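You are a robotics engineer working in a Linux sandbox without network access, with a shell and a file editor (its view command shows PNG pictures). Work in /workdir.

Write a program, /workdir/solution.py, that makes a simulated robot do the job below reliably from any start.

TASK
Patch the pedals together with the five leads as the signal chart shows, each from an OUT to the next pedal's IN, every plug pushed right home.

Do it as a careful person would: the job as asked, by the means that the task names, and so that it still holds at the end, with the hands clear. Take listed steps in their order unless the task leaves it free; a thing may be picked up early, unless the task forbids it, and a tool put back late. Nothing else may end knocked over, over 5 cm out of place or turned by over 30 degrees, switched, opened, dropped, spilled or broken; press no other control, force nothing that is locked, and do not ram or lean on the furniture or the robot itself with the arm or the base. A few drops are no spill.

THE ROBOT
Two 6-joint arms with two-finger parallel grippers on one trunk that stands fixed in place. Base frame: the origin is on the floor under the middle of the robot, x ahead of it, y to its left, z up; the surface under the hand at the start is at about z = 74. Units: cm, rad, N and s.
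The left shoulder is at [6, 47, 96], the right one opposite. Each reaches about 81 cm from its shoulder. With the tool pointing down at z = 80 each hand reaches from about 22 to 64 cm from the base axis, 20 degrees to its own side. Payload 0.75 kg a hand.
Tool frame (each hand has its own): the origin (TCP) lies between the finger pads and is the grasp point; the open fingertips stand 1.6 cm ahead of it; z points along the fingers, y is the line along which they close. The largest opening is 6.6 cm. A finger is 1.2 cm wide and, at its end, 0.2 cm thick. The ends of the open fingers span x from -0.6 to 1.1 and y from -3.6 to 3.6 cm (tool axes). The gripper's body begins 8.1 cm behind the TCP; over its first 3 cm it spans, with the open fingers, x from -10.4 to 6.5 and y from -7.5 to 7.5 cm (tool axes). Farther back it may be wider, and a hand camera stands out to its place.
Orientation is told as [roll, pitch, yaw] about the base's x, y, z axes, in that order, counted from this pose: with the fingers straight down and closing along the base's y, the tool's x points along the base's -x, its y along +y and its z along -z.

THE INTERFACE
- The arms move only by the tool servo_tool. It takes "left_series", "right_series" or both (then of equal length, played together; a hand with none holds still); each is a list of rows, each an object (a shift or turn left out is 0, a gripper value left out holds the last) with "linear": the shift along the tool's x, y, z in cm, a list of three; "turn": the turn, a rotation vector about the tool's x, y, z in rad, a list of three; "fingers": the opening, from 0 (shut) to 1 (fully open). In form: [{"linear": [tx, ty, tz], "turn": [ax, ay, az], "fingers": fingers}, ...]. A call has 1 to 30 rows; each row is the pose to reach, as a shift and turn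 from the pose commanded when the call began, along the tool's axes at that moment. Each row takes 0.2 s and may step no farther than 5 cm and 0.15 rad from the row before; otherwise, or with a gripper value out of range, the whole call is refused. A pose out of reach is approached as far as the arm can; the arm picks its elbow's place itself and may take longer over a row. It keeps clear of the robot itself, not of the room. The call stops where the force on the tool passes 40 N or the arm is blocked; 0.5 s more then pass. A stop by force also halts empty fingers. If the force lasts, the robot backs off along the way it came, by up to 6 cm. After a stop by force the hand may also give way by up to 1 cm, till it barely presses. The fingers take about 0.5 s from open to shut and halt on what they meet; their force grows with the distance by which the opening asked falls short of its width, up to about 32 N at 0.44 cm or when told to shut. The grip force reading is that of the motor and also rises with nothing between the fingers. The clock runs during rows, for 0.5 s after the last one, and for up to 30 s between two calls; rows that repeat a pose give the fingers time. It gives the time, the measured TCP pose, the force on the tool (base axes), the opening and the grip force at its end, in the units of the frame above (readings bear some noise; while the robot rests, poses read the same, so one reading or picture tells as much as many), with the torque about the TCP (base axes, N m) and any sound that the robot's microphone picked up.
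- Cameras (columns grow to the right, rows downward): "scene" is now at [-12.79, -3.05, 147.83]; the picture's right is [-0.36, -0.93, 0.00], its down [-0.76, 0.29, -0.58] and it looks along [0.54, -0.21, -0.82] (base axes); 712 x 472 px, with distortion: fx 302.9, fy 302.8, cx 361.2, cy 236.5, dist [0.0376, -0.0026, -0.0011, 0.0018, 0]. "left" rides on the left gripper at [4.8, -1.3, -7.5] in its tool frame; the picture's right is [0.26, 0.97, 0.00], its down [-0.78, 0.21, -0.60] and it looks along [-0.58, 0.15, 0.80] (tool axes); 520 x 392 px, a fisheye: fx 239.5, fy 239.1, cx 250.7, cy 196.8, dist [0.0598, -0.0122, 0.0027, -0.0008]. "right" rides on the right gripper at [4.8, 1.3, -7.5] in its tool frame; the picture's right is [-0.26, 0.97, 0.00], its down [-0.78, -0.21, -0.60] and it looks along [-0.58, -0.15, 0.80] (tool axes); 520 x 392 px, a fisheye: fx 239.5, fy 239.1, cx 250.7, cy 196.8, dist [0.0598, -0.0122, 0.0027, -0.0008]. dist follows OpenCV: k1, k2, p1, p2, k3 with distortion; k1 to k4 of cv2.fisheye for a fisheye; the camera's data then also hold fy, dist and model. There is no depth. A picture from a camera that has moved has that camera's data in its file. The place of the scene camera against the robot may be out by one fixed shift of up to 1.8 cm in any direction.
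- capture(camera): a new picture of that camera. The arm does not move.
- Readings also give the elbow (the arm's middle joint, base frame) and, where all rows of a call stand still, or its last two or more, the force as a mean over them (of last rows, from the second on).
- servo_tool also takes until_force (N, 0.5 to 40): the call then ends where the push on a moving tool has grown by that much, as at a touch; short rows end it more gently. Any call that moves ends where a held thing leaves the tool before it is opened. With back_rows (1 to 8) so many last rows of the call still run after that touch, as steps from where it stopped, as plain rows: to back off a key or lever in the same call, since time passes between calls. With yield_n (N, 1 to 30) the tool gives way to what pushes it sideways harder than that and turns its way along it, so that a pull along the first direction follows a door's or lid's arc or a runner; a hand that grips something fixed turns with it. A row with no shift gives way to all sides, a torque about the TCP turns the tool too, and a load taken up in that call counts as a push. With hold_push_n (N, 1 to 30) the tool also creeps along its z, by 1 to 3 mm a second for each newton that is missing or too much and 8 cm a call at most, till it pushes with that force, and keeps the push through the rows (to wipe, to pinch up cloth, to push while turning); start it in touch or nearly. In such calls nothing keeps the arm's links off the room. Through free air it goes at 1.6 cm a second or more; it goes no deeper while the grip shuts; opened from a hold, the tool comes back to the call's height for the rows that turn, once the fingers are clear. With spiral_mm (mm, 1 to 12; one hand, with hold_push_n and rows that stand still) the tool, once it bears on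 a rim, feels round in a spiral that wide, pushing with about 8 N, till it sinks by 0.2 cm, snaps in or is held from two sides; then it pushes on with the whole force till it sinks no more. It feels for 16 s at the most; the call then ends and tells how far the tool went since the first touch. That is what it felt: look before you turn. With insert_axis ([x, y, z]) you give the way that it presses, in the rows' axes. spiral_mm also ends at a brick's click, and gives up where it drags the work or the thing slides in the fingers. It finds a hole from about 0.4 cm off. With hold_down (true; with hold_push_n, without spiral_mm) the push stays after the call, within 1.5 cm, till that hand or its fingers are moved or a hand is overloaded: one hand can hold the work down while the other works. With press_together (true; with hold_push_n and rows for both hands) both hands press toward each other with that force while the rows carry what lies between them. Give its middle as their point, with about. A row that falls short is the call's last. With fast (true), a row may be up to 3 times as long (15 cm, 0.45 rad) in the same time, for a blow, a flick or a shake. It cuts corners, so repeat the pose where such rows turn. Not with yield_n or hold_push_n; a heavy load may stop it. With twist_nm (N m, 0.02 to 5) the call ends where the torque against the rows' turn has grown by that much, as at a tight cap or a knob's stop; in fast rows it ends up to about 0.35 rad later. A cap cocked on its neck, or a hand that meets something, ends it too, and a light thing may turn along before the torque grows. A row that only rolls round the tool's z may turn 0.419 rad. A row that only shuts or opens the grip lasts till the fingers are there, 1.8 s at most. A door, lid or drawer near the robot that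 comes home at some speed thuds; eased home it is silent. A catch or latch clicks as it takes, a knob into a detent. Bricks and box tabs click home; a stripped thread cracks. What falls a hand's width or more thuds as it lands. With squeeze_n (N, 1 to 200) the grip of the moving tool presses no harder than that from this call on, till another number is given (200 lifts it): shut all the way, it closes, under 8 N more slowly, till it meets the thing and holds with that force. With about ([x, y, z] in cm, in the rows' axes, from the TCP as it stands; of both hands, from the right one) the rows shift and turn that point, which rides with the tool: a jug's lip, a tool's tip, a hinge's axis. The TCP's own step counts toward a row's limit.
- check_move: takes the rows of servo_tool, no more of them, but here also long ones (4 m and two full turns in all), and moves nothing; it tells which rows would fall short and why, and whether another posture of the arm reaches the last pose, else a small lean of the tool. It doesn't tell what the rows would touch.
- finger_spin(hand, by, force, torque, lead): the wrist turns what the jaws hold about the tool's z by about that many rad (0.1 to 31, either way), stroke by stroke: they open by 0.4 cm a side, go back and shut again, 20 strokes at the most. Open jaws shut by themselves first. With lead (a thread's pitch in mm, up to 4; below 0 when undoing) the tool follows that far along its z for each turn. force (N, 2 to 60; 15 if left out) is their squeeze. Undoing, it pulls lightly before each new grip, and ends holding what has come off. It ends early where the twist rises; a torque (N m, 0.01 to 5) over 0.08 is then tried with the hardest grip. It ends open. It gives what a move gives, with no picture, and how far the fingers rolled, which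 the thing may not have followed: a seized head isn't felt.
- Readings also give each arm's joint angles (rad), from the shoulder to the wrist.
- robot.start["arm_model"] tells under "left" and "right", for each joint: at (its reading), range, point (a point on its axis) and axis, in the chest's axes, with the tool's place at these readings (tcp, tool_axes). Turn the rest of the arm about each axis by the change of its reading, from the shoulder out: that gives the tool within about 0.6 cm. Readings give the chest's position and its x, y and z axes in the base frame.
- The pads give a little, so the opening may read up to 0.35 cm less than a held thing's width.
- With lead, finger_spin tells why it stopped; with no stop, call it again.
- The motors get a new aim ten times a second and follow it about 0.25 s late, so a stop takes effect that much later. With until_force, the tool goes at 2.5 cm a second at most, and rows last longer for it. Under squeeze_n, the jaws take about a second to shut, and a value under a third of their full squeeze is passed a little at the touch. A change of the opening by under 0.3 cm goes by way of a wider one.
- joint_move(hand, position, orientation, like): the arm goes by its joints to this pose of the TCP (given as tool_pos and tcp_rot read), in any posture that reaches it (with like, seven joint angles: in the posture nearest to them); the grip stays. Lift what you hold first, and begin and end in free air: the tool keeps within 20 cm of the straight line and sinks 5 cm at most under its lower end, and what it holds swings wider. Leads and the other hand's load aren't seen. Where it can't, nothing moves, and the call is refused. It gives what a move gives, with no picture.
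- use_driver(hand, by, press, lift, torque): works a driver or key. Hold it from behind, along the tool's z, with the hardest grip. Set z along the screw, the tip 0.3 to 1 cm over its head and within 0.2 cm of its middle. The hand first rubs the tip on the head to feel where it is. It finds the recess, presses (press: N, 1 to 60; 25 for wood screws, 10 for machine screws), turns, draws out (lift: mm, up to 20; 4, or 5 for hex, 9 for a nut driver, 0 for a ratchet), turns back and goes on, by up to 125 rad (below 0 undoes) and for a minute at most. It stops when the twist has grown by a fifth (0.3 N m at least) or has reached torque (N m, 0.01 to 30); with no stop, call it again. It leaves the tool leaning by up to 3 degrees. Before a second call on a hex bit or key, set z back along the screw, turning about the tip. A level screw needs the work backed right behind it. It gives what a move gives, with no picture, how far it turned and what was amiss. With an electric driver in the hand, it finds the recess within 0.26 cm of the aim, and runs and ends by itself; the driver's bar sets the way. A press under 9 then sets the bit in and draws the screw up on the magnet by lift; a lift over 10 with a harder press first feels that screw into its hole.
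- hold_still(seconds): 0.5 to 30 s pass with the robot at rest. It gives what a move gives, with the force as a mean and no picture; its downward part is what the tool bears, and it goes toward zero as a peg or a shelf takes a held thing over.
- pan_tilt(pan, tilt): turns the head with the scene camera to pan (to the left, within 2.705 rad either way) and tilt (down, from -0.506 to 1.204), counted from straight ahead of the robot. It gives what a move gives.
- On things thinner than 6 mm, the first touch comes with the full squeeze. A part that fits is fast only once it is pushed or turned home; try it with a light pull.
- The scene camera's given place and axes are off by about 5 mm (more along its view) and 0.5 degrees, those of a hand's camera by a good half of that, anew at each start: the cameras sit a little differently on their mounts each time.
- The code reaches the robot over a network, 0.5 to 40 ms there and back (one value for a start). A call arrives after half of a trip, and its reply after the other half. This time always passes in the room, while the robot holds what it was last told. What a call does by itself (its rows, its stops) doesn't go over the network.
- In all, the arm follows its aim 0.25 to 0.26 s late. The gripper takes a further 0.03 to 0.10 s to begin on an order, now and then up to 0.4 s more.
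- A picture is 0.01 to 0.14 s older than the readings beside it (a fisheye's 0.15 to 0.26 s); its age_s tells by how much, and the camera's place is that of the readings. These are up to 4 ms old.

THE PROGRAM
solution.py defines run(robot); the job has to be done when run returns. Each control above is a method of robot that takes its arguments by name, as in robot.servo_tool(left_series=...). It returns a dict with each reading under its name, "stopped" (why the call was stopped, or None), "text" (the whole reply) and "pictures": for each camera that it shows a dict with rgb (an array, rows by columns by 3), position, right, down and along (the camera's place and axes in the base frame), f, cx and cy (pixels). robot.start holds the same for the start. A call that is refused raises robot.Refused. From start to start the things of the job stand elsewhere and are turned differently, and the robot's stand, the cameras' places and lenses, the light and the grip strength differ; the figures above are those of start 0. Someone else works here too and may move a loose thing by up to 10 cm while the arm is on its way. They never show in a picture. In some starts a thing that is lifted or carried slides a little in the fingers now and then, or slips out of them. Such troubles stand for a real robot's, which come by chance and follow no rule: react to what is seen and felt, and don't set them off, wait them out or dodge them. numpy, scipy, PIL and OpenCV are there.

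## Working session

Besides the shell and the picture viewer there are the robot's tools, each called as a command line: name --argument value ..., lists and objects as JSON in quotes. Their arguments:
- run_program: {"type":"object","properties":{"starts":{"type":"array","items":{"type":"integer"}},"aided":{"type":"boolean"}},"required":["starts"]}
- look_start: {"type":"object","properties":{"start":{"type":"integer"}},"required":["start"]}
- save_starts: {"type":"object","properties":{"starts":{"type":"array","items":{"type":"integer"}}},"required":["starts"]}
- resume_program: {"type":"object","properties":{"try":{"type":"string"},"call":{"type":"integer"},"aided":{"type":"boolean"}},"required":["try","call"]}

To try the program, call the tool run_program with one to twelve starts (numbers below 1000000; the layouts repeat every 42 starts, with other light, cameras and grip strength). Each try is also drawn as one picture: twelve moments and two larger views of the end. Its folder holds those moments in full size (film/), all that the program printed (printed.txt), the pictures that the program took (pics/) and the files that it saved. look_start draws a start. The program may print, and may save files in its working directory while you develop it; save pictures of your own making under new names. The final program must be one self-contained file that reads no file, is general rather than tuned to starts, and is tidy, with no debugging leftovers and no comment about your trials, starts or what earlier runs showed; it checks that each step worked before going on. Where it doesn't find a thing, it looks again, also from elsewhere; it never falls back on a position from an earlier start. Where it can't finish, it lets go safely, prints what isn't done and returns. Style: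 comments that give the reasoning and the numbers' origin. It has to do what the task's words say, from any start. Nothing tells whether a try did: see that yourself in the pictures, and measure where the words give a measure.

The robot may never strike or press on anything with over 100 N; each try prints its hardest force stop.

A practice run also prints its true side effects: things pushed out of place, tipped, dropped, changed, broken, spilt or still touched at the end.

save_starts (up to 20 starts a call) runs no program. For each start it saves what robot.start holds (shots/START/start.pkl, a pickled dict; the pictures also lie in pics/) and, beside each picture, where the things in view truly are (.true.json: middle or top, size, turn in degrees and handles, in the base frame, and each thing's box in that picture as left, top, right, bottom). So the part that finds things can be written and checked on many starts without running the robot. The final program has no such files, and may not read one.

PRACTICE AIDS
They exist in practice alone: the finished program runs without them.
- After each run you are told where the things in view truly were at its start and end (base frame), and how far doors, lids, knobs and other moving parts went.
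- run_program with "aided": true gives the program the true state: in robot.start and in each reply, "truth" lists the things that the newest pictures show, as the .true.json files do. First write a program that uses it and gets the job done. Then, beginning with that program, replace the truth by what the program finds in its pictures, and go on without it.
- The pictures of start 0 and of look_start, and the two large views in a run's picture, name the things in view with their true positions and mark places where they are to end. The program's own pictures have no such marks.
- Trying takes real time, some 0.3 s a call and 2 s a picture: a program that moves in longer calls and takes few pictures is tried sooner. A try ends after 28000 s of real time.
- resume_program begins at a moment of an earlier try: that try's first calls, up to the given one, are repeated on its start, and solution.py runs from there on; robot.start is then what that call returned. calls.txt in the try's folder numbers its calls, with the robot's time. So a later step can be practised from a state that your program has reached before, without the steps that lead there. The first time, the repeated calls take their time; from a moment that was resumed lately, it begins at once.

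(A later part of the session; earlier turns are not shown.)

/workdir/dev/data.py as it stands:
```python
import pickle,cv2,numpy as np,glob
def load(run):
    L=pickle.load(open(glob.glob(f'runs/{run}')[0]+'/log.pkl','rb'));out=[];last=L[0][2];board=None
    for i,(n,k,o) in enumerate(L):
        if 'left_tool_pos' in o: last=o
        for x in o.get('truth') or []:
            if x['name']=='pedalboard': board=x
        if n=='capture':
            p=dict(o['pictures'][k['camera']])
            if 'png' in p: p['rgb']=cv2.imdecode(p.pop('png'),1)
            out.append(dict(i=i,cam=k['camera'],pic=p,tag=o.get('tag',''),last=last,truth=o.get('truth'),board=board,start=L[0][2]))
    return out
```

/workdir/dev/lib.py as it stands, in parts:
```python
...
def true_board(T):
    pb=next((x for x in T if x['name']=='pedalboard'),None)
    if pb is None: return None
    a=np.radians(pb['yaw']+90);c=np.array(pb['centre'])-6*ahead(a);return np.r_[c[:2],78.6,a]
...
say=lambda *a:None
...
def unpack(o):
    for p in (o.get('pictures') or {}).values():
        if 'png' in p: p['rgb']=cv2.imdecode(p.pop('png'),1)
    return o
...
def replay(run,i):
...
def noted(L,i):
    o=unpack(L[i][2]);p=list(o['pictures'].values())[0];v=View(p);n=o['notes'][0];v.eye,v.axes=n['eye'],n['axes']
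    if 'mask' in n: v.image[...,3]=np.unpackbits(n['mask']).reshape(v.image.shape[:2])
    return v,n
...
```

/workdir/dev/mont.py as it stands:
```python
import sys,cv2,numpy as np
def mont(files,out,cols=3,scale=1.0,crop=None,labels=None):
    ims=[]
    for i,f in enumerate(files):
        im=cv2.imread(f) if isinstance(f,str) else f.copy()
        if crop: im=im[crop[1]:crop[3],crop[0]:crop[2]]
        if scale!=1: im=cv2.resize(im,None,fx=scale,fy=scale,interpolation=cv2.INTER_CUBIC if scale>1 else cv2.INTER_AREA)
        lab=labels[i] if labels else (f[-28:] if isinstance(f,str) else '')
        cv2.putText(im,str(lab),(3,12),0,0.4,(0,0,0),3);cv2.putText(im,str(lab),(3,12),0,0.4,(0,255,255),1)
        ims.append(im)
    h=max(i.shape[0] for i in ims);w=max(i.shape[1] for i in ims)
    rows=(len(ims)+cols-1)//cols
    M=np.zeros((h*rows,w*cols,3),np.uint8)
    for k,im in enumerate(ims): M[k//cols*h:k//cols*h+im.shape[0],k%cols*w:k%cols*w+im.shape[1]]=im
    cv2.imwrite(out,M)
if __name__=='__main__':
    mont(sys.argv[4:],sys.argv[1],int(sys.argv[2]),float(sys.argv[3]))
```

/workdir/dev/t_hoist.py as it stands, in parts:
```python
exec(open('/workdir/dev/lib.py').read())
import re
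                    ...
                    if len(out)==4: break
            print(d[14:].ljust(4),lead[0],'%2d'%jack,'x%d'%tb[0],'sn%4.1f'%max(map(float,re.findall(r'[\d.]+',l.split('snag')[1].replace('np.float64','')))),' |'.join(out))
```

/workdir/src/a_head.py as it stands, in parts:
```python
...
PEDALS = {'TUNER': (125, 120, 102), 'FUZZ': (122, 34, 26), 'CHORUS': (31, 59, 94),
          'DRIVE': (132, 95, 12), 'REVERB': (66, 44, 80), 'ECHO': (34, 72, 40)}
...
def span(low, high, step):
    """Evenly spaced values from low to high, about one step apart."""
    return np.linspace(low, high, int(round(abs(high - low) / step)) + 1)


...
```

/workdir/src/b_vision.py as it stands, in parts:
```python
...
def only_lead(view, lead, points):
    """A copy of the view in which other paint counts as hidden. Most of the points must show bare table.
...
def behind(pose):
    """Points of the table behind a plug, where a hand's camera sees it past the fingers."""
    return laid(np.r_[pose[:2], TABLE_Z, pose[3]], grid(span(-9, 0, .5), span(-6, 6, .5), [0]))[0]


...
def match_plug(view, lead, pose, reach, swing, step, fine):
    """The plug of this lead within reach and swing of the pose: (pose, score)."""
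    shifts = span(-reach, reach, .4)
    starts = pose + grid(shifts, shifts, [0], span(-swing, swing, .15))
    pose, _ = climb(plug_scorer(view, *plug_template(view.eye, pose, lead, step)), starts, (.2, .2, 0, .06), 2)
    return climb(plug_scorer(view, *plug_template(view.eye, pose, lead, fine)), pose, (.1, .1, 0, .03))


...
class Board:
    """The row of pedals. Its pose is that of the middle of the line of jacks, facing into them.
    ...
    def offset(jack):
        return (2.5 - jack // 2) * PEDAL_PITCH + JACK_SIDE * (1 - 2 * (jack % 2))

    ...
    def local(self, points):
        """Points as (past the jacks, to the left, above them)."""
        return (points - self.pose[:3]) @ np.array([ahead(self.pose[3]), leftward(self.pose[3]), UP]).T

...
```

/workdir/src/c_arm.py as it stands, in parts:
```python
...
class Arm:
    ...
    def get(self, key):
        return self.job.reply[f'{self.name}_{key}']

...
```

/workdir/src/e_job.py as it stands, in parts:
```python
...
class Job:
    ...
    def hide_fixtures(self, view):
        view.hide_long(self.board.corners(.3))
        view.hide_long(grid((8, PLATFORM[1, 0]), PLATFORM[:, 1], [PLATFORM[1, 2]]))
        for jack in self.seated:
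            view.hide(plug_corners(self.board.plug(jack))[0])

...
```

View /workdir/tmp/a.png

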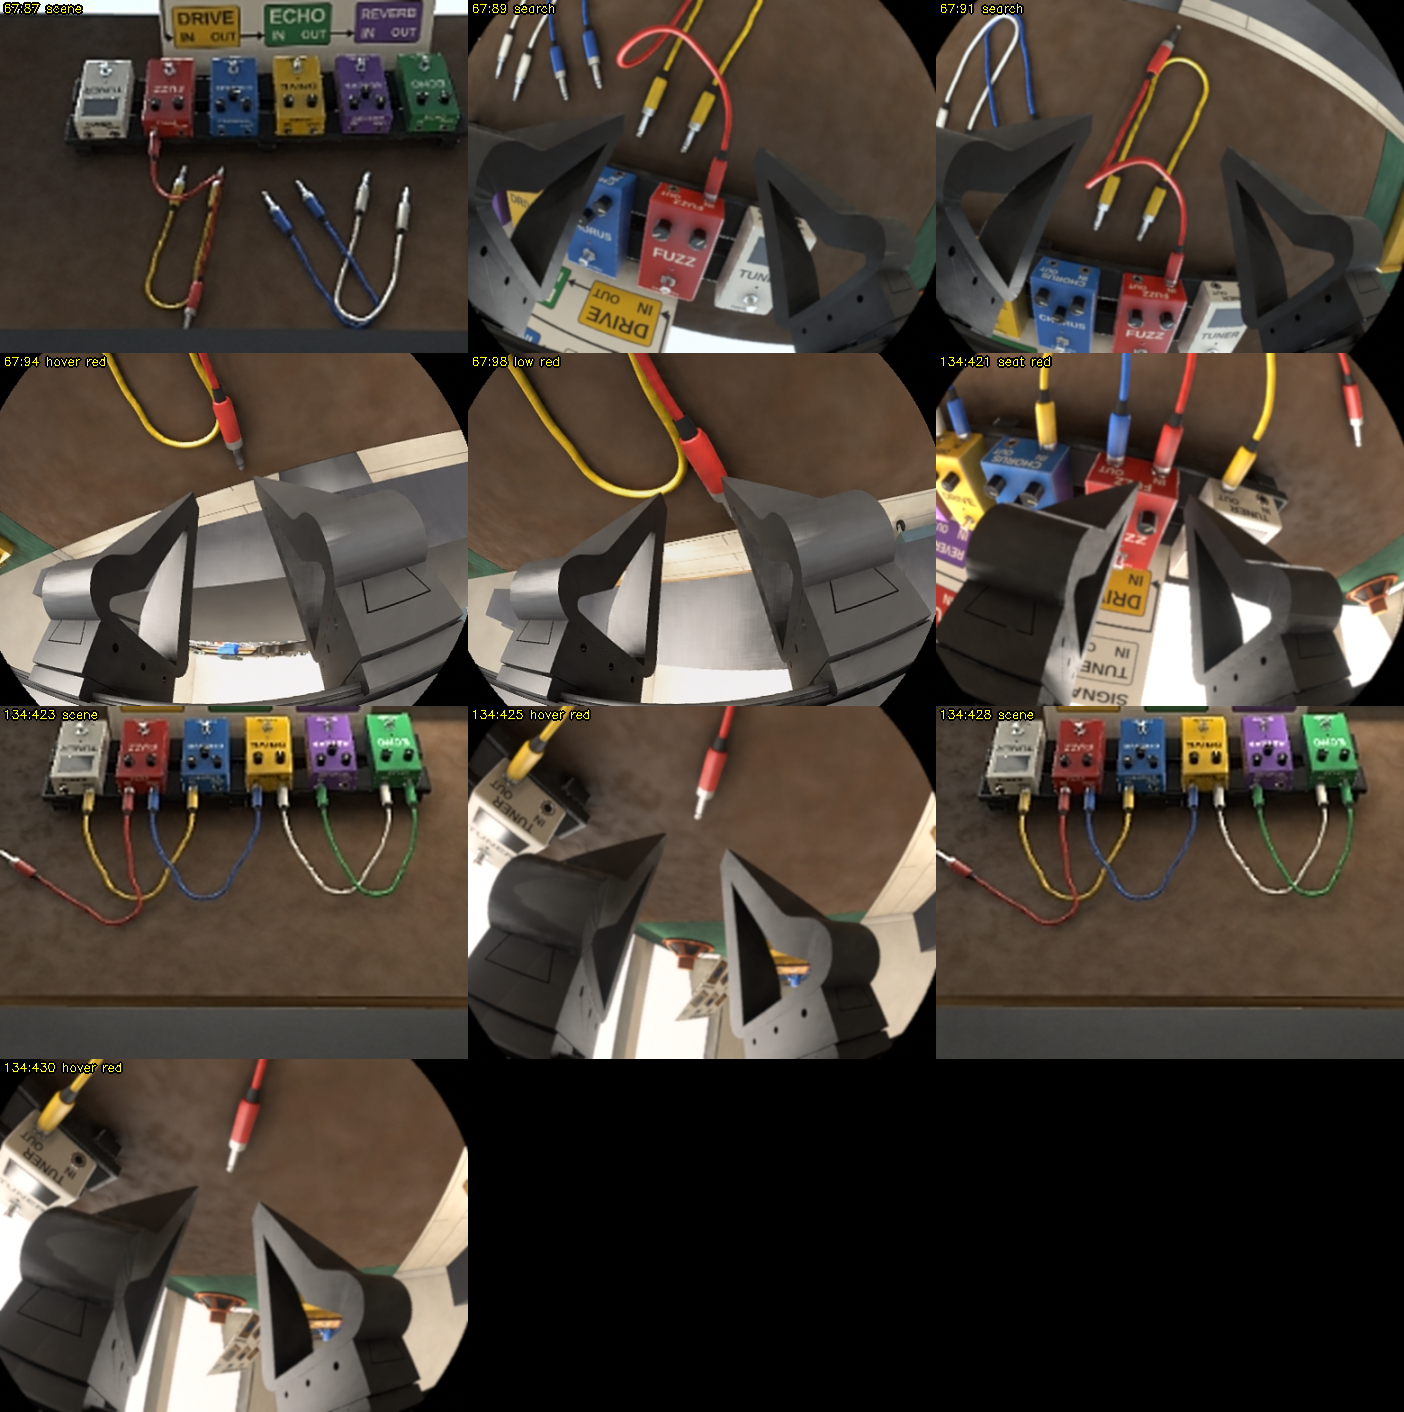

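```bash
cd /workdir && cat > dev/t_mask.py <<'EOF'
exec(open('dev/lib.py').read())
run='021_start134';ims=[]
for i in (425,430):
    J,L=replay(run,i);v,n=noted(L,i);J.board=Board(n['board'],list(PEDALS))
    im=v.lens['rgb'][...,::-1].astype(float)
    ims.append((im*(.3+.7*v.image[...,3:])).astype(np.uint8))
    J.hide_fixtures(v)
    ims.append((im*(.3+.7*v.image[...,3:])).astype(np.uint8))
    pose=np.array([44.45,33.99,74.65,.9])
    w=only_lead(v,'red',behind(pose))
    ims.append((im*(.3+.7*w.image[...,3:])).astype(np.uint8))
    print(match_plug(w,'red',pose,2.4,.3,.3,.12),match_plug(v,'red',pose,2.4,.3,.3,.12))
mont(ims,'tmp/a.png',3,.9)
EOF
python3 dev/t_mask.py;  awk '$1>=104 && $1<=108' runs/021_start67/say.txt | cut -c1-400; sed -n 104,110p runs/021_start67/calls.txt | cut -c1-300; python3 - <<'EOF'
import pickle
L=pickle.load(open('/workdir/runs/021_start67/log.pkl','rb'))
for i in (93,105,106,107): print(i,L[i][0],L[i][2]['text'][:900],'\n')
print(L[0][2]['arm_model']['right']['range'])
EOF
```

```text
(array([42.45, 31.89, 74.65,  1.25]), 0.4141361117362976) (array([42.45, 31.89, 74.65,  1.25]), 0.4141361117362976)
(array([42.35, 31.79, 74.65,  1.26]), 0.37166962027549744) (array([42.35, 31.79, 74.65,  1.26]), 0.37166962027549744)
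105 TROUBLE the fingers shut to 0.0 cm on the red plug
107 TROUBLE the right arm did not get to where it was sent
104 194.7 s servo_tool
105 196.2 s servo_tool
106 200.4 s servo_tool
107 201.1 s servo_tool
108 202.8 s servo_tool
109 203.5 s servo_tool
110 205.2 s servo_tool
93 servo_tool time: 179.4
left_tool_pos: [34.72, 42.27, 99.83]
left_tcp_rot: [-0.021, 0.027, -0.022]
left_force: [7.6, -1.9, 1.3]
left_moment: [0.07, 0.15, 0.04]
left_opening: 6.59
left_finger_force: 0.1
left_joint angles: [0.147, -0.185, 0.0, 1.983, 0.024, 1.367, 0.119]
left_elbow: [6.08, 46.91, 126.97]
right_tool_pos: [24.76, 6.95, 83.67]
right_tcp_rot: [-0.202, -0.293, 3.009]
right_force: [2.0, 3.6, 4.6]
right_moment: [-0.38, 0.11, 0.16]
right_opening: 3.0
right_finger_force: 0.1
right_joint angles: [1.121, 0.833, 0.0, 1.056, 0.368, 1.169, -1.991]
right_elbow: [17.14, -23.54, 111.79]
right joints allow a turn about the tool's z of: [5.061, -1.047]
chest position: [0.0, -0.02, 96.0]
chest axes: [[1.0, 0.0, 0.0], [0.0, 1.0, 0.0], [0.0, 0.0, 1.0]]
head pan, tilt: [0.002, 0.899] 

105 servo_tool time: 196.2
left_tool_pos: [34.66, 42.3, 99.88]
left_tcp_rot: [-0.018, 0.022, -0.025]
left_force: [4.9, -0.9, -1.0]
left_mean force: [4.68, 0.2, -0.38]
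left_moment: [-0.09, 0.17, -0.01]
left_opening: 6.59
left_finger_force: 0.0
left_joint angles: [0.147, -0.188, 0.0, 1.986, 0.021, 1.365, 0.119]
left_elbow: [6.41, 47.16, 126.66]
right_tool_pos: [24.54, 6.9, 77.46]
right_tcp_rot: [-0.222, -0.284, -3.018]
right_force: [0.6, -0.1, -0.4]
right_mean force: [-1.39, -2.36, -0.27]
right_moment: [-0.12, -0.03, 0.05]
right_opening: 2.51
right_finger_force: 0.0
right_joint angles: [1.117, 0.979, 0.0, 0.99, 0.389, 1.164, -2.272]
right_elbow: [18.36, -21.74, 107.89]
right joints allow a turn about the tool's z of: [5.236, -0.698]
chest position: [0.0, -0.02, 96.0]
chest axes: [[1.0, 0.0, 0.0], [0.0, 1.0, 0.0], [0.0, 0.0, 1.0]]
head pan, tilt: [0.002, 0.899] 

106 servo_tool time: 200.4
left_tool_pos: [34.65, 42.3, 99.9]
left_tcp_rot: [-0.018, 0.022, -0.025]
left_force: [4.0, 0.0, -0.7]
left_moment: [-0.03, 0.08, -0.02]
left_opening: 6.59
left_finger_force: 0.1
left_joint angles: [0.148, -0.19, 0.0, 1.986, 0.021, 1.365, 0.119]
left_elbow: [6.41, 47.16, 126.66]
right_tool_pos: [26.92, -5.15, 92.65]
right_tcp_rot: [-0.271, -0.15, -2.283]
right_force: [10.5, 16.1, -1.3]
right_moment: [0.37, -0.17, -0.17]
right_opening: 2.51
right_finger_force: 0.0
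right_joint angles: [0.986, 0.501, 0.0, 1.332, 0.291, 1.428, -3.053]
right_elbow: [16.78, -30.41, 119.54]
right hand out of reach, approached as far as the arm can: row 15 (row 15: joint 6 at its end (1 is at the shoulder); short by 2.8 cm and 0.017 rad)
right joints allow a turn about the tool's z of: [6.109, 0.0]
chest position: [0.0, -0.02, 96.0]
chest axes: [[1.0, 0.0, 0.0], [0.0, 1.0, 0.0], [0.0, 0.0, 1.0]]
head  

107 servo_tool time: 201.1
left_tool_pos: [34.65, 42.3, 99.91]
left_tcp_rot: [-0.017, 0.021, -0.024]
left_force: [2.9, 0.0, -1.1]
left_moment: [-0.07, 0.11, 0.02]
left_opening: 6.59
left_finger_force: 0.1
left_joint angles: [0.148, -0.19, 0.0, 1.986, 0.021, 1.365, 0.119]
left_elbow: [6.41, 47.16, 126.66]
right_tool_pos: [26.88, -5.22, 92.68]
right_tcp_rot: [-0.272, -0.152, -2.274]
right_force: [3.7, 6.0, -4.5]
right_moment: [0.28, -0.31, -0.14]
right_opening: 2.51
right_finger_force: 0.1
right_joint angles: [0.986, 0.501, 0.0, 1.333, 0.291, 1.431, -3.061]
right_elbow: [16.85, -30.66, 119.72]
right hand out of reach, approached as far as the arm can: row 1 (row 1: joint 6 at its end (1 is at the shoulder); short by 0.1 cm and 0.14 rad)
right joints allow a turn about the tool's z of: [6.109, 0.0]
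chest position: [0.0, -0.02, 96.0]
chest axes: [[1.0, 0.0, 0.0], [0.0, 1.0, 0.0], [0.0, 0.0, 1.0]]
head pan, 

[[-3.05433, 3.05433], [-1.81514, 1.22173], [0.0, 0.0], [0.03491, 3.10669], [-3.05433, 3.05433], [-1.8326, 2.19911], [-3.05433, 3.05433]]
```

View /workdir/tmp/a.png

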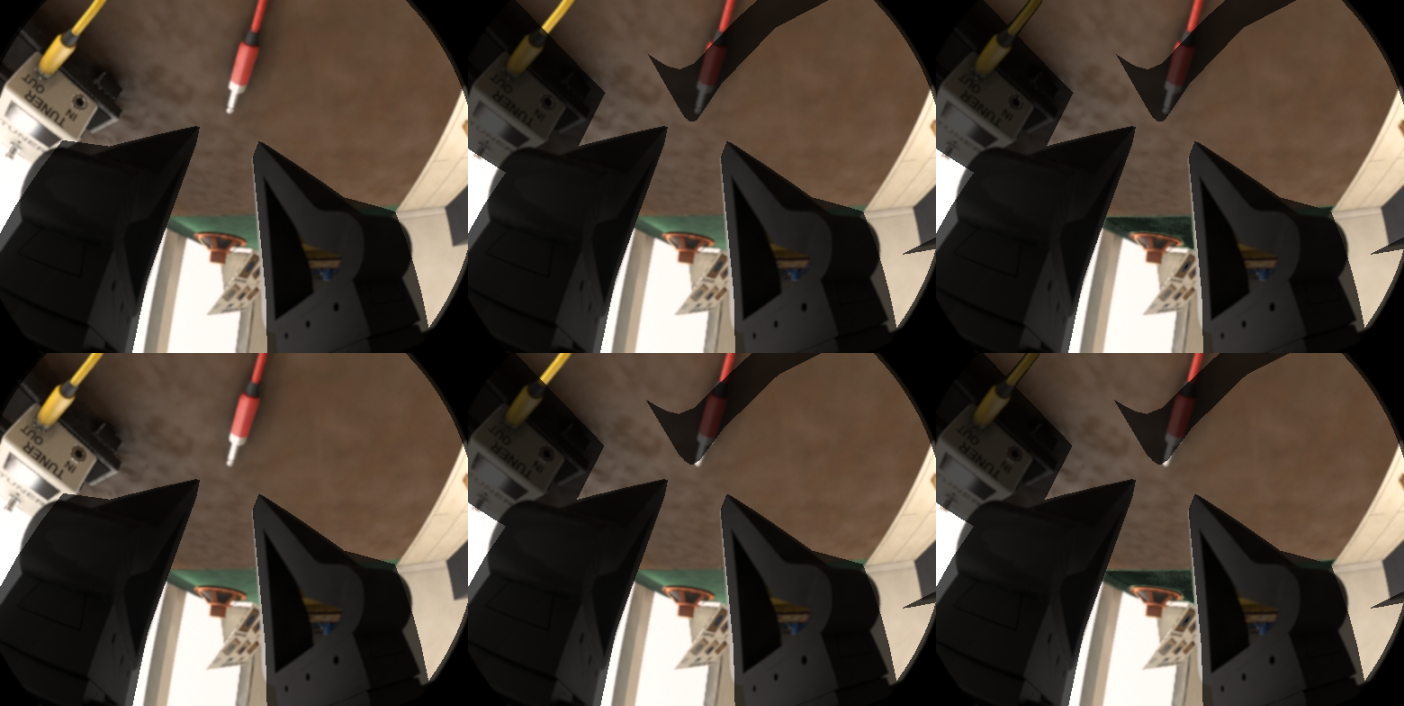

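```bash
cd /workdir && python3 - <<'EOF'
import pickle,numpy as np
L=pickle.load(open('/workdir/runs/021_start67/log.pkl','rb'))
last=None
for i in range(30,106):
    T=[(x['centre'],x.get('yaw'),x.get('tilt')) for x in L[i][2].get('truth') or [] if x['name']=='red plug']
    if T!=last: print(i,L[i][0],T)
    last=T
EOF
awk '$1>=20 && $1<=62' runs/021_start67/say.txt | grep -v " seen " | cut -c1-130; python3 -c "
exec(open('dev/lib.py').read())
L=pickle.load(open('runs/021_start67/log.pkl','rb'));ims=[];lab=[]
for i in range(30,90):
    if L[i][0]=='capture' and L[i][2]['notes'][0]['tag']=='scene':
        im=unpack(L[i][2])['pictures']['scene']['rgb'][...,::-1];ims.append(cv2.resize(im[110:340,230:440],None,fx=2.2,fy=2.2,interpolation=cv2.INTER_CUBIC));lab.append(str(i))
mont(ims,'tmp/a.png',3,1,labels=lab)"
```

```text
30 capture [([32.9, 13.5, 74.6], -86.0, 90), ([33.1, 8.1, 74.7], -85.0, 88)]
49 servo_tool [([33.0, 13.3, 74.7], -86.0, 91), ([33.1, 8.1, 74.7], -85.0, 88)]
51 servo_tool [([31.5, 13.2, 111.0], -85.0, 91), ([22.8, 10.0, 79.4], 114.0, 7)]
52 capture [([31.5, 13.2, 111.0], -85.0, 91), ([23.1, 9.7, 79.5], 115.0, 8)]
53 servo_tool [([35.9, 3.7, 111.1], -89.0, 91), ([26.0, 2.8, 79.0], 92.0, 3)]
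54 capture [([35.9, 3.7, 111.1], -89.0, 91), ([26.3, 2.5, 79.0], 93.0, 4)]
55 servo_tool [([35.9, 3.7, 85.2], -89.0, 91), ([25.1, 3.8, 74.7], -27.0, 82)]
57 servo_tool [([40.7, 12.2, 83.5], -89.0, 91), ([23.8, 7.2, 74.7], -25.0, 83)]
58 capture [([40.7, 12.2, 83.5], -89.0, 91), ([23.8, 7.2, 74.7], -27.0, 83)]
59 servo_tool [([40.8, 12.5, 78.5], -89.0, 91), ([23.7, 7.3, 74.7], -14.0, 83)]
61 servo_tool [([42.7, 13.2, 78.6], -89.0, 91), ([23.7, 7.3, 74.7], -13.0, 83)]
62 servo_tool [([43.6, 13.4, 78.6], -89.0, 91), ([23.7, 7.3, 74.7], -14.0, 83)]
63 servo_tool [([44.1, 13.5, 78.6], -89.0, 91), ([23.7, 7.3, 74.7], -15.0, 83)]
64 servo_tool [([44.4, 13.4, 78.7], -89.0, 91), ([23.7, 7.3, 74.7], -13.0, 83)]
65 servo_tool [([44.7, 13.4, 78.7], -89.0, 91), ([23.7, 7.3, 74.7], -13.0, 83)]
66 servo_tool [([45.0, 13.4, 78.6], -89.0, 91), ([23.7, 7.3, 74.7], -13.0, 83)]
67 servo_tool [([45.2, 13.5, 78.6], -89.0, 91), ([23.7, 7.3, 74.7], -13.0, 83)]
68 servo_tool [([45.4, 13.5, 78.6], -89.0, 91), ([23.7, 7.3, 74.7], -13.0, 83)]
69 servo_tool [([45.7, 13.4, 78.6], -89.0, 91), ([23.7, 7.3, 74.7], -13.0, 83)]
70 servo_tool [([45.9, 13.4, 78.6], -88.0, 91), ([23.7, 7.3, 74.7], -13.0, 83)]
71 servo_tool [([46.2, 13.4, 78.6], -88.0, 91), ([23.7, 7.3, 74.7], -13.0, 83)]
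72 servo_tool [([46.4, 13.4, 78.6], -88.0, 91), ([23.7, 7.3, 74.7], -13.0, 83)]
73 servo_tool [([46.5, 13.4, 78.6], -88.0, 90), ([23.7, 7.3, 74.7], -13.0, 83)]
74 servo_tool [([46.5, 13.4, 78.6], -88.0, 90), ([23.7, 7.3, 74.7], -14.0, 83)]
75 servo_tool [([46.6, 13.4, 78.6], -88.0, 90), ([23.7, 7.3, 74.7], -14.0, 83)]
76 servo_tool [([46.7, 13.4, 78.6], -88.0, 91), ([23.7, 7.3, 74.7], -14.0, 83)]
77 servo_tool [([46.9, 13.4, 78.6], -88.0, 91), ([23.7, 7.3, 74.7], -14.0, 83)]
78 servo_tool [([47.1, 13.5, 78.6], -88.0, 91), ([23.7, 7.3, 74.7], -14.0, 83)]
79 servo_tool [([47.5, 13.5, 78.6], -88.0, 91), ([23.7, 7.3, 74.7], -14.0, 83)]
80 servo_tool [([47.7, 13.5, 78.6], -88.0, 91), ([23.7, 7.3, 74.7], -14.0, 83)]
97 servo_tool [([47.7, 13.5, 78.6], -88.0, 91), ([23.7, 6.1, 74.7], 92.0, 90)]
100 servo_tool [([47.7, 13.5, 78.6], -88.0, 91), ([23.7, 6.1, 74.6], 92.0, 90)]
101 servo_tool [([47.7, 13.5, 78.6], -88.0, 91), ([23.7, 6.1, 74.6], 91.0, 90)]
102 servo_tool [([47.7, 13.5, 78.6], -88.0, 91), ([23.7, 6.2, 74.6], -90.0, 90)]
103 servo_tool [([47.7, 13.5, 78.6], -88.0, 91), ([23.7, 6.3, 74.6], -89.0, 90)]
104 servo_tool [([47.7, 13.5, 78.6], -88.0, 91), ([23.7, 6.8, 74.6], -92.0, 90)]
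20 right to [ 38.8 -16.8  88.6] err [-0.15  0.03  0.06] rot [ 0.2  0.1 -0.2] dq [ 3. -3.  1.  4.  2.  4.] way [ 1  1 -1 -1 -1  1] 
22 right to [33.6 -2.9 90.6] err [ 0.06 -0.17 -0.11] rot [-0.2 -0.1 -0.6] dq [  1.   1.   2. -12.   7.  17.] way [ 1  1 -1  1 -1 -
24 right to [ 38.7 -11.3  83.1] err [-0.14  0.16  0.04] rot [ 0.5 -0.1  0.3] dq [  2.  -3.   6.   7. -11.  -7.] way [-1  1 -1  1  
26 right to [ 33. -44. 100.] err [ 0.06  0.04 -0.32] rot [0.3 0.4 0.2] dq [-3.  9.  2.  6. -4. -7.] way [-1 -1 -1 -1  1 -1] c [  4
26 calibrated right [-0.59  0.26  0.03 -0.65  1.56  3.19] [-2.21  2.23  0.28] [ 0.03 -0.03 -0.17] 0.30956348892258134
27 board 0.95 [0. 0. 0. 0.] [(54.7, -1.9, 78.5, 2.0, 0)]
28 board 0.95 [0. 0. 0. 0.] [(54.7, -1.9, 78.5, 2.0, 0)]
29 right to [ 30.5 -13.5  88.8] err [ 0.09 -0.11  0.25] rot [-0.2 -0.5 -0.1] dq [-0. -7.  0. -7.  1.  6.] way [ 1  1 -1  1  1  1] 
30 CROSS ('blue', 'white') [('blue', array([ 28.8, -10.6])), ('white', array([ 20.6, -12.1]))]
31 right to [ 33. -44. 100.] err [0.24 0.08 0.08] rot [0.5 0.  0.2] dq [ -3.   7. -10.   8.   3.  -8.] way [-1 -1  1 -1 -1 -1] c [
32 left to [32.4 10.3 89. ] err [ 0.08  0.09 -0.2 ] rot [ 0.3 -0.7  0.4] dq [  1.  -4.  10.  -9. -13.   7.] way [ 1  1 -1  1  1  1
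33 CROSS ('red', 'yellow') [('red', array([22.3,  8.8]))]
34 left to [ 33.  44. 100.] err [0.1  0.02 0.18] rot [-0.   0.4 -0.4] dq [ -2.   6. -12.   1.  12. -10.] way [-1 -1  1 -1 -1 -1] c
34 plan 7.7 red 0 2 HOIST snag [0, 0, 0, 0, 0]
34 choose [(0.0, 'left', array([18.,  0., -0.]))]
35 left to [29.5 14.8 83.3] err [-0.09  0.04  0.07] rot [0.2 0.1 0. ] dq [ 1. -2. -0.  3.  6. -2.] way [ 1  1  1 -1 -1  1] c [  2.
36   hover [31.07 15.2  74.65  0.06] 0.87
38 left to [29.7 15.1 77.5] err [-0.15 -0.13  0.05] rot [-0.1  0.1 -0.3] dq [ 3. -2.  0.  5. -1. -6.] way [-1  1  1 -1 -1  1] c [ 
40   low [31.15 15.2  74.65  0.06] 0.78 grip -1.5 2.5 0.0
41 left to [29.7 15.1 77.3] err [-0.13  0.02 -0.01] rot [-0.4  0.  -0.4] dq [  0.  -5.  10.  -2. -13.  -2.] way [-1  1  0 -1 -1  1
42 left to [29.7 15.1 76.8] err [ 0.06  0.09 -0.02] rot [ 0.1 -0.2  0.1] dq [ -0.  -0.   3. -10.  -1.   9.] way [ 0  1 -1 -1  1  1
43 left to [29.7 15.1 76.6] err [-0.08 -0.   -0.05] rot [-0.   0.3  0.6] dq [ 0.  2. -3.  9.  4.  3.] way [ 0  1 -1  1 -1 -1] c [ 
44 left to [29.7 15.1 76.3] err [-0.01  0.15 -0.1 ] rot [ 0.1 -0.1  0.1] dq [-1.  0.  5. -6. -4.  6.] way [ 0  1  1 -1 -1  1] c [ 
45 left to [29.7 15.1 76. ] err [ 0.02 -0.09  0.04] rot [-0.2 -0.   0.1] dq [-0. -0. -1.  2. -2.  1.] way [ 1  1 -1  0 -1  0] c [ 
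46 left to [29.7 15.1 75.7] err [ 0.01 -0.15  0.26] rot [-0.2 -0.1 -0. ] dq [ 2. -6. -2.  2.  3. -2.] way [ 0  1  1 -1 -1  1] c [ 
47 left to [29.7 15.1 75.4] err [ 0.02 -0.17  0.56] rot [-0.3 -0.3 -0.1] dq [  2. -14.   0.   2.   6.  -2.] way [-1  1  1 -1 -1  1
48   touch 0.16 usual 0.40
50   held 1.18 [ 0.03  0.03 -0.01  0.  ] 0.66 [(33.0, 13.3, 74.7, 4.0, 91), (33.1, 8.1, 74.7, 5.0, 88)]
51 left to [ 28.2  14.8 112.4] err [-0.04 -0.02 -0.08] rot [-0.2  0.2  0.7] dq [-0.  1.  1.  3.  0. 13.] way [ 1  1 -1  1  1 -1] c
53 left to [ 32.5   5.6 112.3] err [-0.01 -0.02 -0.06] rot [ 0.3 -0.  -0. ] dq [ 2.  4. -5. -3.  5. -1.] way [-1  1 -1  1 -1 -1] c
55 left to [32.5  5.2 86.4] err [0.09 0.14 0.13] rot [-0.4 -0.1  0. ] dq [-3. -8. 10.  0. -9. -0.] way [ 1  1  1 -1 -1  1] c [  0.
57 left to [37.3 13.9 84.5] err [ 0.08 -0.12  0.25] rot [ 0.1 -0.2 -0. ] dq [ 2. -1. -8. -3.  8.  1.] way [-1 -1  1 -1 -1 -1] c [-
58   in hand -0.03 nod -0.01 score 0.72 
58   rings [6, 7] [] moved [-0.04  0.07  0.    0.  ]
59 left to [37.7 13.9 80. ] err [-0.17  0.12 -0.16] rot [ 0.3  0.3 -0.2] dq [ 1.  1.  4.  2.  2. -4.] way [-1  1 -1  1  1 -1] c [ 
60   in hand 0.00 nod 0.00 score 0.80 
60   rings [2, 6] [] moved [ 0.09 -0.05  0.   -0.01]
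61 left to [39.4 14.9 80. ] err [-0.02 -0.08 -0.11] rot [0.1 0.1 0.4] dq [ 2.  6. -7.  1.  7.  7.] way [-1  1 -1  1 -1 -1] c [ -1.
62 left to [40.3 14.9 80. ] err [-0.04  0.11 -0.04] rot [-0.3  0.1 -0.1] dq [-3. -4.  8.  6. -9. -5.] way [-1  1 -1  1  1 -1] c [ 
```

View /workdir/tmp/a.png

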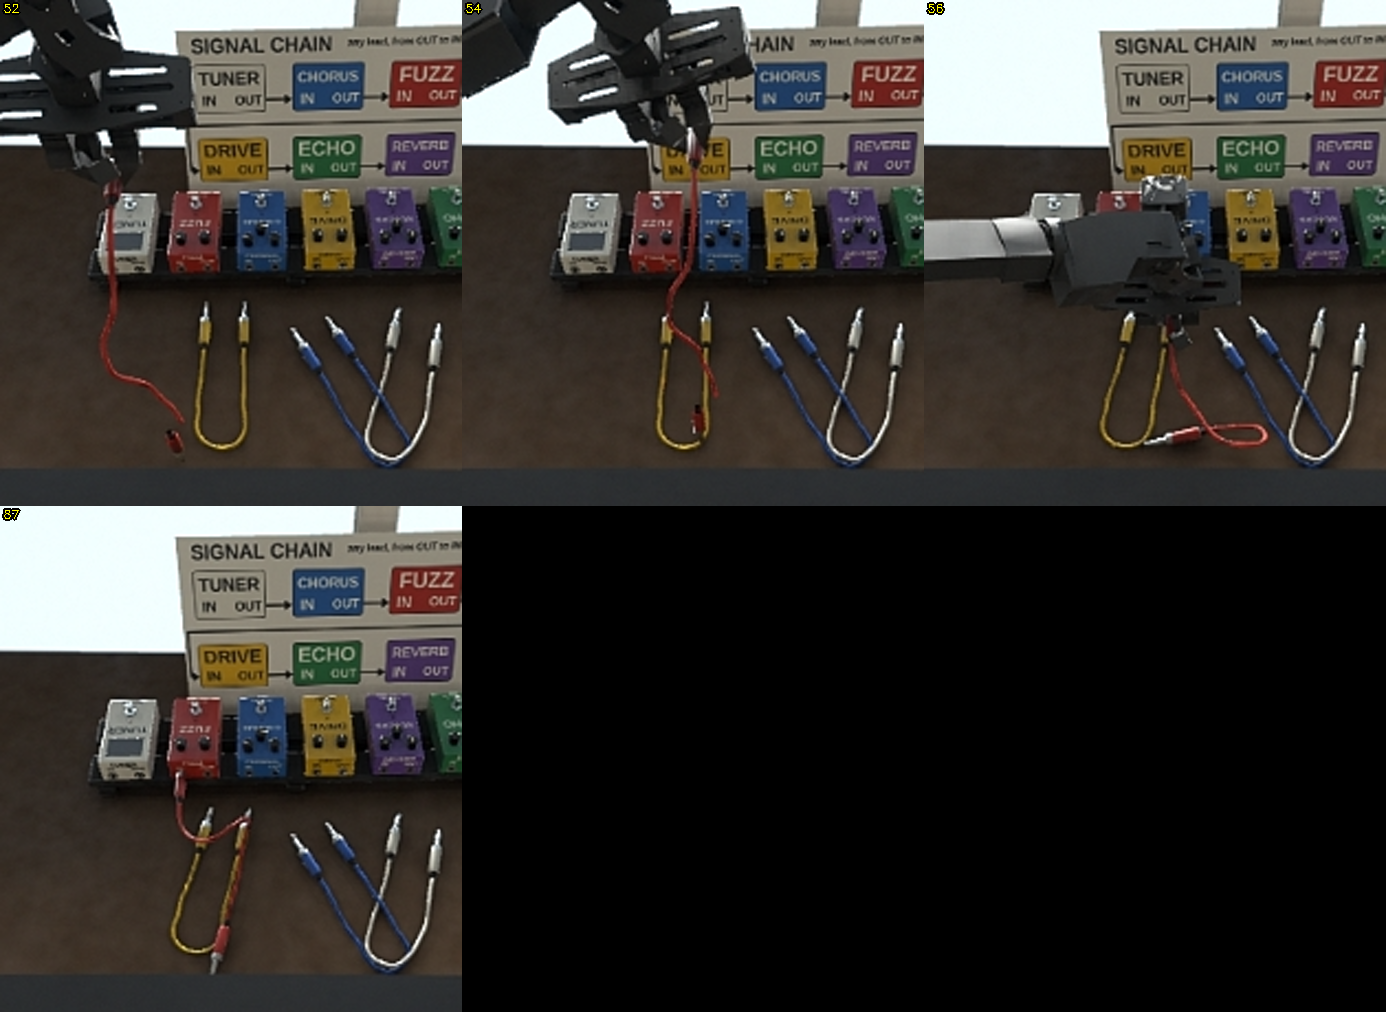

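```bash
cd /workdir && cat > dev/t_hoist2.py <<'EOF'
exec(open('dev/lib.py').read())
import re
for run in sorted(sum((glob.glob(f'runs/{r}_*') for r in sys.argv[1:]),[])):
    S=open(run+'/say.txt').read().split('\n');L=None
    for k,l in enumerate(S):
        if 'HOIST' in l:
            L=L or pickle.load(open(run+'/log.pkl','rb'))
            w=l.split();i=int(w[0]);lead=w[3];jack=int(w[5])
            res=next((int(x.split()[0]) for x in S[k:] if 'RESULT' in x or 'TROUBLE' in x),None)
            sc=[j for j in range(i+1,res) if L[j][0]=='capture' and L[j][2]['notes'][0]['tag']=='scene']
            if not sc: continue
            tb=next(true_board(o['truth']) for n,_,o in L[i::-1] if o.get('truth') and true_board(o['truth']) is not None);B=Board(tb,None)
            out=[]
            for j in sc+[res]:
                P=sorted([x for x in L[j][2]['truth'] if x['name']==lead+' plug'],key=lambda x:x['centre'][2])
                if len(P)<2: out.append('?');continue
                q=B.local(np.array(P[0]['centre']))-(0,B.offset(jack),0)
                out.append('%5.1f %5.1f z%4.1f t%3d'%(q[0],q[1],q[2]+4.6,P[0].get('tilt',0)))
            nxt=next((x for x in S[k:] if int(x.split()[0] or 0)>res and ('hover' in x)),'')
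            print(run[5:],lead[:3],'%2d'%jack,' | '.join(out),re.sub(r'.*74.65 *','h ',nxt))
EOF
python3 dev/t_hoist2.py 020 021
```

```text
020_start43 whi  7 -22.5  -3.9 z 4.5 t  3 | -20.9  -6.5 z 4.6 t  4 | -18.1  -7.7 z 2.2 t 53 | -11.3  -3.8 z 0.7 t 90 h -3.08] 0.55
020_start44 blu  6 -20.5   3.9 z 4.9 t  8 | -22.8  12.9 z 4.5 t  9 | -21.2  12.5 z 0.7 t 85 | -20.0  11.7 z 0.7 t 90 h 1.09] 0.77
020_start44 whi  7 -19.8  11.6 z 6.3 t  3 | -22.7  -9.5 z 5.8 t  3 | -10.2  -7.2 z 0.7 t 90 | -11.1 -12.6 z 0.7 t 90 h -0.89] 0.77
020_start49 whi  7 -21.8  -2.6 z 5.7 t 11 | -22.4  -9.3 z 5.3 t  3 | -16.6  -9.8 z 2.4 t 49 |  -7.4 -11.3 z 0.6 t 90 h -0.61] 0.79
020_start49 blu  3 -23.3 -18.6 z 4.9 t  5 | -23.4 -12.9 z 5.4 t  7 | -16.6 -12.3 z 2.4 t 48 | -10.0 -14.2 z 0.6 t 90 h -0.81] 0.88
020_start59 whi 10 -20.5  16.4 z 6.3 t 16 | -22.2  10.4 z 5.6 t  4 | -21.4  11.9 z 2.5 t 45 |  -8.6  11.7 z 0.6 t 90 h 0.72] 0.84
020_start59 blu  3 -26.3 -13.3 z 4.8 t  7 | -22.8 -10.3 z 5.0 t  4 | -18.2 -13.1 z 2.3 t 51 | -10.7 -13.6 z 0.7 t 90 h -0.83] 0.87
020_start62 blu  3 -17.7 -15.7 z 3.5 t  8 | -18.3 -12.8 z 3.5 t  4 | -17.9 -12.2 z 0.8 t 81 | -17.1 -13.4 z 0.6 t 90 h -1.13] 0.75
020_start62 whi  7 -24.0   6.9 z13.1 t  5 | -23.5 -10.7 z12.9 t  3 | -18.2 -13.6 z 1.7 t 64 | -12.1 -12.8 z 0.6 t 90 h 1.67] 0.49
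020_start67 red  4 -29.8   5.7 z 6.1 t  6 | -25.1  10.4 z 6.0 t  4 | -12.0  12.5 z 0.7 t 90 | -10.9  13.2 z 0.7 t 89 h 0.85] 0.8
020_start67 whi 10 -25.0  10.5 z 6.1 t  7 | -24.0  10.4 z 5.5 t  2 | -13.8  16.3 z 0.7 t 90 | -13.7  16.4 z 0.6 t 90 h 0.8 ] 0.57
020_start73 blu  7 -18.0   6.9 z 5.1 t  3 | -23.4  -9.5 z 4.6 t  6 | -18.9 -18.1 z 0.7 t 86 | -17.4 -17.5 z 0.6 t 90 h -1.19] 0.67
020_start73 yel  2 -24.7 -14.9 z 6.7 t  7 | -23.2 -13.1 z 6.1 t  8 | -23.4 -19.4 z 0.7 t 89 | -23.4 -19.4 z 0.7 t 89 h -1.28] 0.66
020_start75 red  1 -16.8   0.2 z 3.6 t  7 | -23.1 -12.0 z 4.5 t  6 | -21.9 -15.0 z 0.7 t 83 | ? h -1.31] 0.69
020_start75 yel  2 -23.7   5.6 z 6.2 t  3 | -23.6 -10.7 z 5.3 t  3 | -18.1 -13.1 z 2.5 t 46 | -15.7 -15.5 z 0.7 t 90 h -1.01] 0.67
020_start88 whi  7 -22.2  -6.6 z 6.2 t  9 | -22.3  -9.0 z 5.6 t  3 | -19.9 -14.7 z 2.4 t 50 | -16.4 -16.1 z 0.6 t 90 h -1.31] 0.81
020_start88 blu  3 -26.4 -20.9 z 4.7 t  6 | -24.1 -11.6 z 5.2 t  6 | -18.9 -13.6 z 2.3 t 52 | -14.8 -15.1 z 0.7 t 90 h -1.19] 0.87
020_start90 whi  7 -20.5  -7.4 z 3.8 t  3 | -21.0  -9.7 z 4.0 t  2 | -15.3 -14.8 z 0.7 t 89 | -14.5 -15.9 z 0.6 t 90 h -1.08] 0.72
020_start90 gre  8 -27.9  -4.5 z 5.8 t  5 | -23.1  -8.4 z 5.5 t  5 | -19.8  -5.2 z 1.8 t 62 |  -4.3  -5.2 z 0.6 t 90 h -1.06] 0.76
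020_start95 whi  7 -25.2  -5.2 z 6.3 t 10 | -23.3  -9.5 z 5.8 t  3 | -21.7 -14.6 z 2.5 t 45 |  -5.1  -8.7 z 0.6 t 90 h -0.36] 0.84
020_start95 blu  3 -25.6 -22.4 z 4.9 t  7 | -22.5 -15.2 z 5.4 t 11 | -23.1 -23.8 z 0.6 t 90 | -21.8 -22.0 z 0.6 t 90 h -1.81] 0.76
020_start96 yel  4 -24.5   0.8 z 6.3 t  7 | -22.5  11.3 z 6.2 t  6 | -17.8  13.3 z 2.4 t 48 | -15.9  14.7 z 0.7 t 83 h 1.  ] 0.72
020_start96 blu  3 -26.9  -7.2 z 5.3 t  4 | -21.7 -11.9 z 4.8 t  7 | -17.4 -13.4 z 2.1 t 55 | -12.5 -14.4 z 0.6 t 90 h -1.09] 0.87
021_start165 blu  3 -28.1 -22.1 z 4.5 t  8 | -20.6 -13.0 z 5.0 t 10 | -19.6 -17.4 z 0.7 t 90 | -17.8 -16.9 z 0.6 t 90 h -0.91] 0.78
021_start165 whi  7 -26.7  -3.7 z 6.1 t  5 | -22.5 -10.7 z 5.6 t  4 | -10.6 -17.5 z 0.6 t 90 | -13.8 -16.3 z 0.7 t 90 h -1.15] 0.82
021_start166 whi 10 -12.1   6.2 z 6.3 t 17 | -18.9  11.2 z 5.8 t 11 |  -7.2  15.3 z 0.7 t 88 |  -7.2  14.5 z 0.6 t 90 h 0.62] 0.84
021_start166 blu  3 -16.3 -28.0 z 5.8 t 19 | -25.4 -11.0 z 5.4 t  6 | -18.0 -20.9 z 0.7 t 90 | -17.3 -19.9 z 0.6 t 90 h -1.47] 0.83
021_start43 whi  7 -22.9  -3.9 z 4.5 t  3 | -20.6  -7.9 z 4.6 t  3 | -18.3  -9.3 z 2.5 t 46 | -15.3  -8.4 z 0.7 t 83 h -0.51] 0.74
021_start43 blu  3 -15.3 -26.5 z 3.4 t 16 | -24.1 -11.9 z 4.8 t  7 | -20.4 -20.3 z 0.7 t 90 | -19.6 -19.9 z 0.6 t 90 h -1.55] 0.79
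021_start67 red  2 -25.2  -2.9 z 5.5 t  8 | -22.2 -10.2 z 5.0 t  4 | -23.4  -8.9 z 0.7 t 82 | -24.7  -5.3 z 0.7 t 83 h 2.93] 0.78
021_start73 blu  8 -21.4  11.3 z 5.0 t  2 | -21.4 -15.7 z 4.7 t  6 |  -8.5 -13.2 z 0.7 t 87 | -10.0 -13.7 z 0.7 t 90 h -0.9 ] 0.83
021_start73 yel  2 -23.3 -14.3 z 6.5 t  6 | -21.2 -10.1 z 5.7 t  6 |  -8.2 -11.3 z 0.6 t 90 | -11.6 -13.5 z 0.6 t 90 h -0.98] 0.81
021_start73 whi  3 -31.8 -22.3 z 5.9 t  3 | -21.7  -9.9 z 5.7 t  5 |  -9.4 -19.0 z 0.6 t 90 | -13.9 -17.4 z 0.7 t 90 h -1.16] 0.78
021_start88 whi  7 -21.8  -6.2 z 6.1 t  9 | -22.5  -8.8 z 5.9 t  3 | -19.5 -14.4 z 2.3 t 51 | -16.5 -15.6 z 0.6 t 90 h -1.3 ] 0.81
021_start88 blu  3 -24.8 -20.6 z 4.2 t  5 | -22.6 -10.9 z 4.9 t  4 | -20.0 -13.7 z 2.2 t 54 | -16.5 -15.0 z 0.7 t 90 h -1.29] 0.87
021_start96 yel  5 -24.3   3.2 z 5.8 t  5 | -22.5  11.5 z 6.2 t  6 | -16.9  12.4 z 2.3 t 51 | -11.2  13.0 z 0.7 t 90 h 0.86] 0.82
021_start96 blu  3 -25.2  -6.1 z 4.8 t  4 | -22.6 -10.2 z 4.7 t  3 | -18.8 -14.1 z 2.4 t 49 |  -8.3 -11.8 z 0.7 t 90 h -0.67] 0.88
```

```bash
cd /workdir && cat > dev/t_z.py <<'EOF'
exec(open('dev/lib.py').read())
def zfit(run,i,lead,pose):
    J,L=replay(run,i);v,n=noted(L,i)
    w=only_lead(v,lead,behind(pose));out=[]
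    for dz in span(-1,2,.25):
        d=v.eye-pose[:3];p=np.r_[pose[:3]+d*dz/d[2],pose[3]]
        q,s=match_plug(w,lead,p,.4,.15,.25,.1);out.append((round(dz,2),round(s,2)))
    print(run,i,out,n['pose'][0])
    return v,n
v,n=zfit('021_start67',98,'red',np.array([21.43,8.12,74.65,3.15]))
zfit('021_start67',94,'red',np.array([21.36,9.3,74.65,2.93]))
zfit('021_start67',40,'red',np.array([31.15,15.2,74.65,.06]))
zfit('021_start67',36,'red',np.array([31.07,15.2,74.65,.06]))
EOF
python3 dev/t_z.py | sed 's/np.float64//g'; grep -h "touch" runs/021_*/say.txt | awk '{print $3}' | sort -n | awk '{a[NR]=$1} END{print a[1],a[int(NR*.1)],a[int(NR*.5)],a[int(NR*.9)],a[NR-2],a[NR-1],a[NR]}'
```

```text
021_start67 98 [((-1.0), 0.7), ((-0.75), 0.71), ((-0.5), 0.72), ((-0.25), 0.72), ((0.0), 0.71), ((0.25), 0.69), ((0.5), 0.66), ((0.75), 0.63), ((1.0), 0.59), ((1.25), 0.56), ((1.5), 0.53), ((1.75), 0.53), ((2.0), 0.5)] [22.76  8.74 77.49]
021_start67 94 [((-1.0), 0.81), ((-0.75), 0.81), ((-0.5), 0.81), ((-0.25), 0.8), ((0.0), 0.78), ((0.25), 0.76), ((0.5), 0.73), ((0.75), 0.71), ((1.0), 0.68), ((1.25), 0.66), ((1.5), 0.63), ((1.75), 0.61), ((2.0), 0.58)] [22.93  8.37 83.59]
021_start67 40 [((-1.0), 0.72), ((-0.75), 0.75), ((-0.5), 0.77), ((-0.25), 0.78), ((0.0), 0.78), ((0.25), 0.76), ((0.5), 0.74), ((0.75), 0.71), ((1.0), 0.68), ((1.25), 0.64), ((1.5), 0.61), ((1.75), 0.57), ((2.0), 0.54)] [29.46 14.97 77.56]
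021_start67 36 [((-1.0), 0.86), ((-0.75), 0.87), ((-0.5), 0.87), ((-0.25), 0.88), ((0.0), 0.87), ((0.25), 0.86), ((0.5), 0.85), ((0.75), 0.84), ((1.0), 0.82), ((1.25), 0.8), ((1.5), 0.78), ((1.75), 0.76), ((2.0), 0.74)] [29.4  14.84 83.42]
-0.10 0.02 0.17 0.36 0.51 1.22 1.32
```

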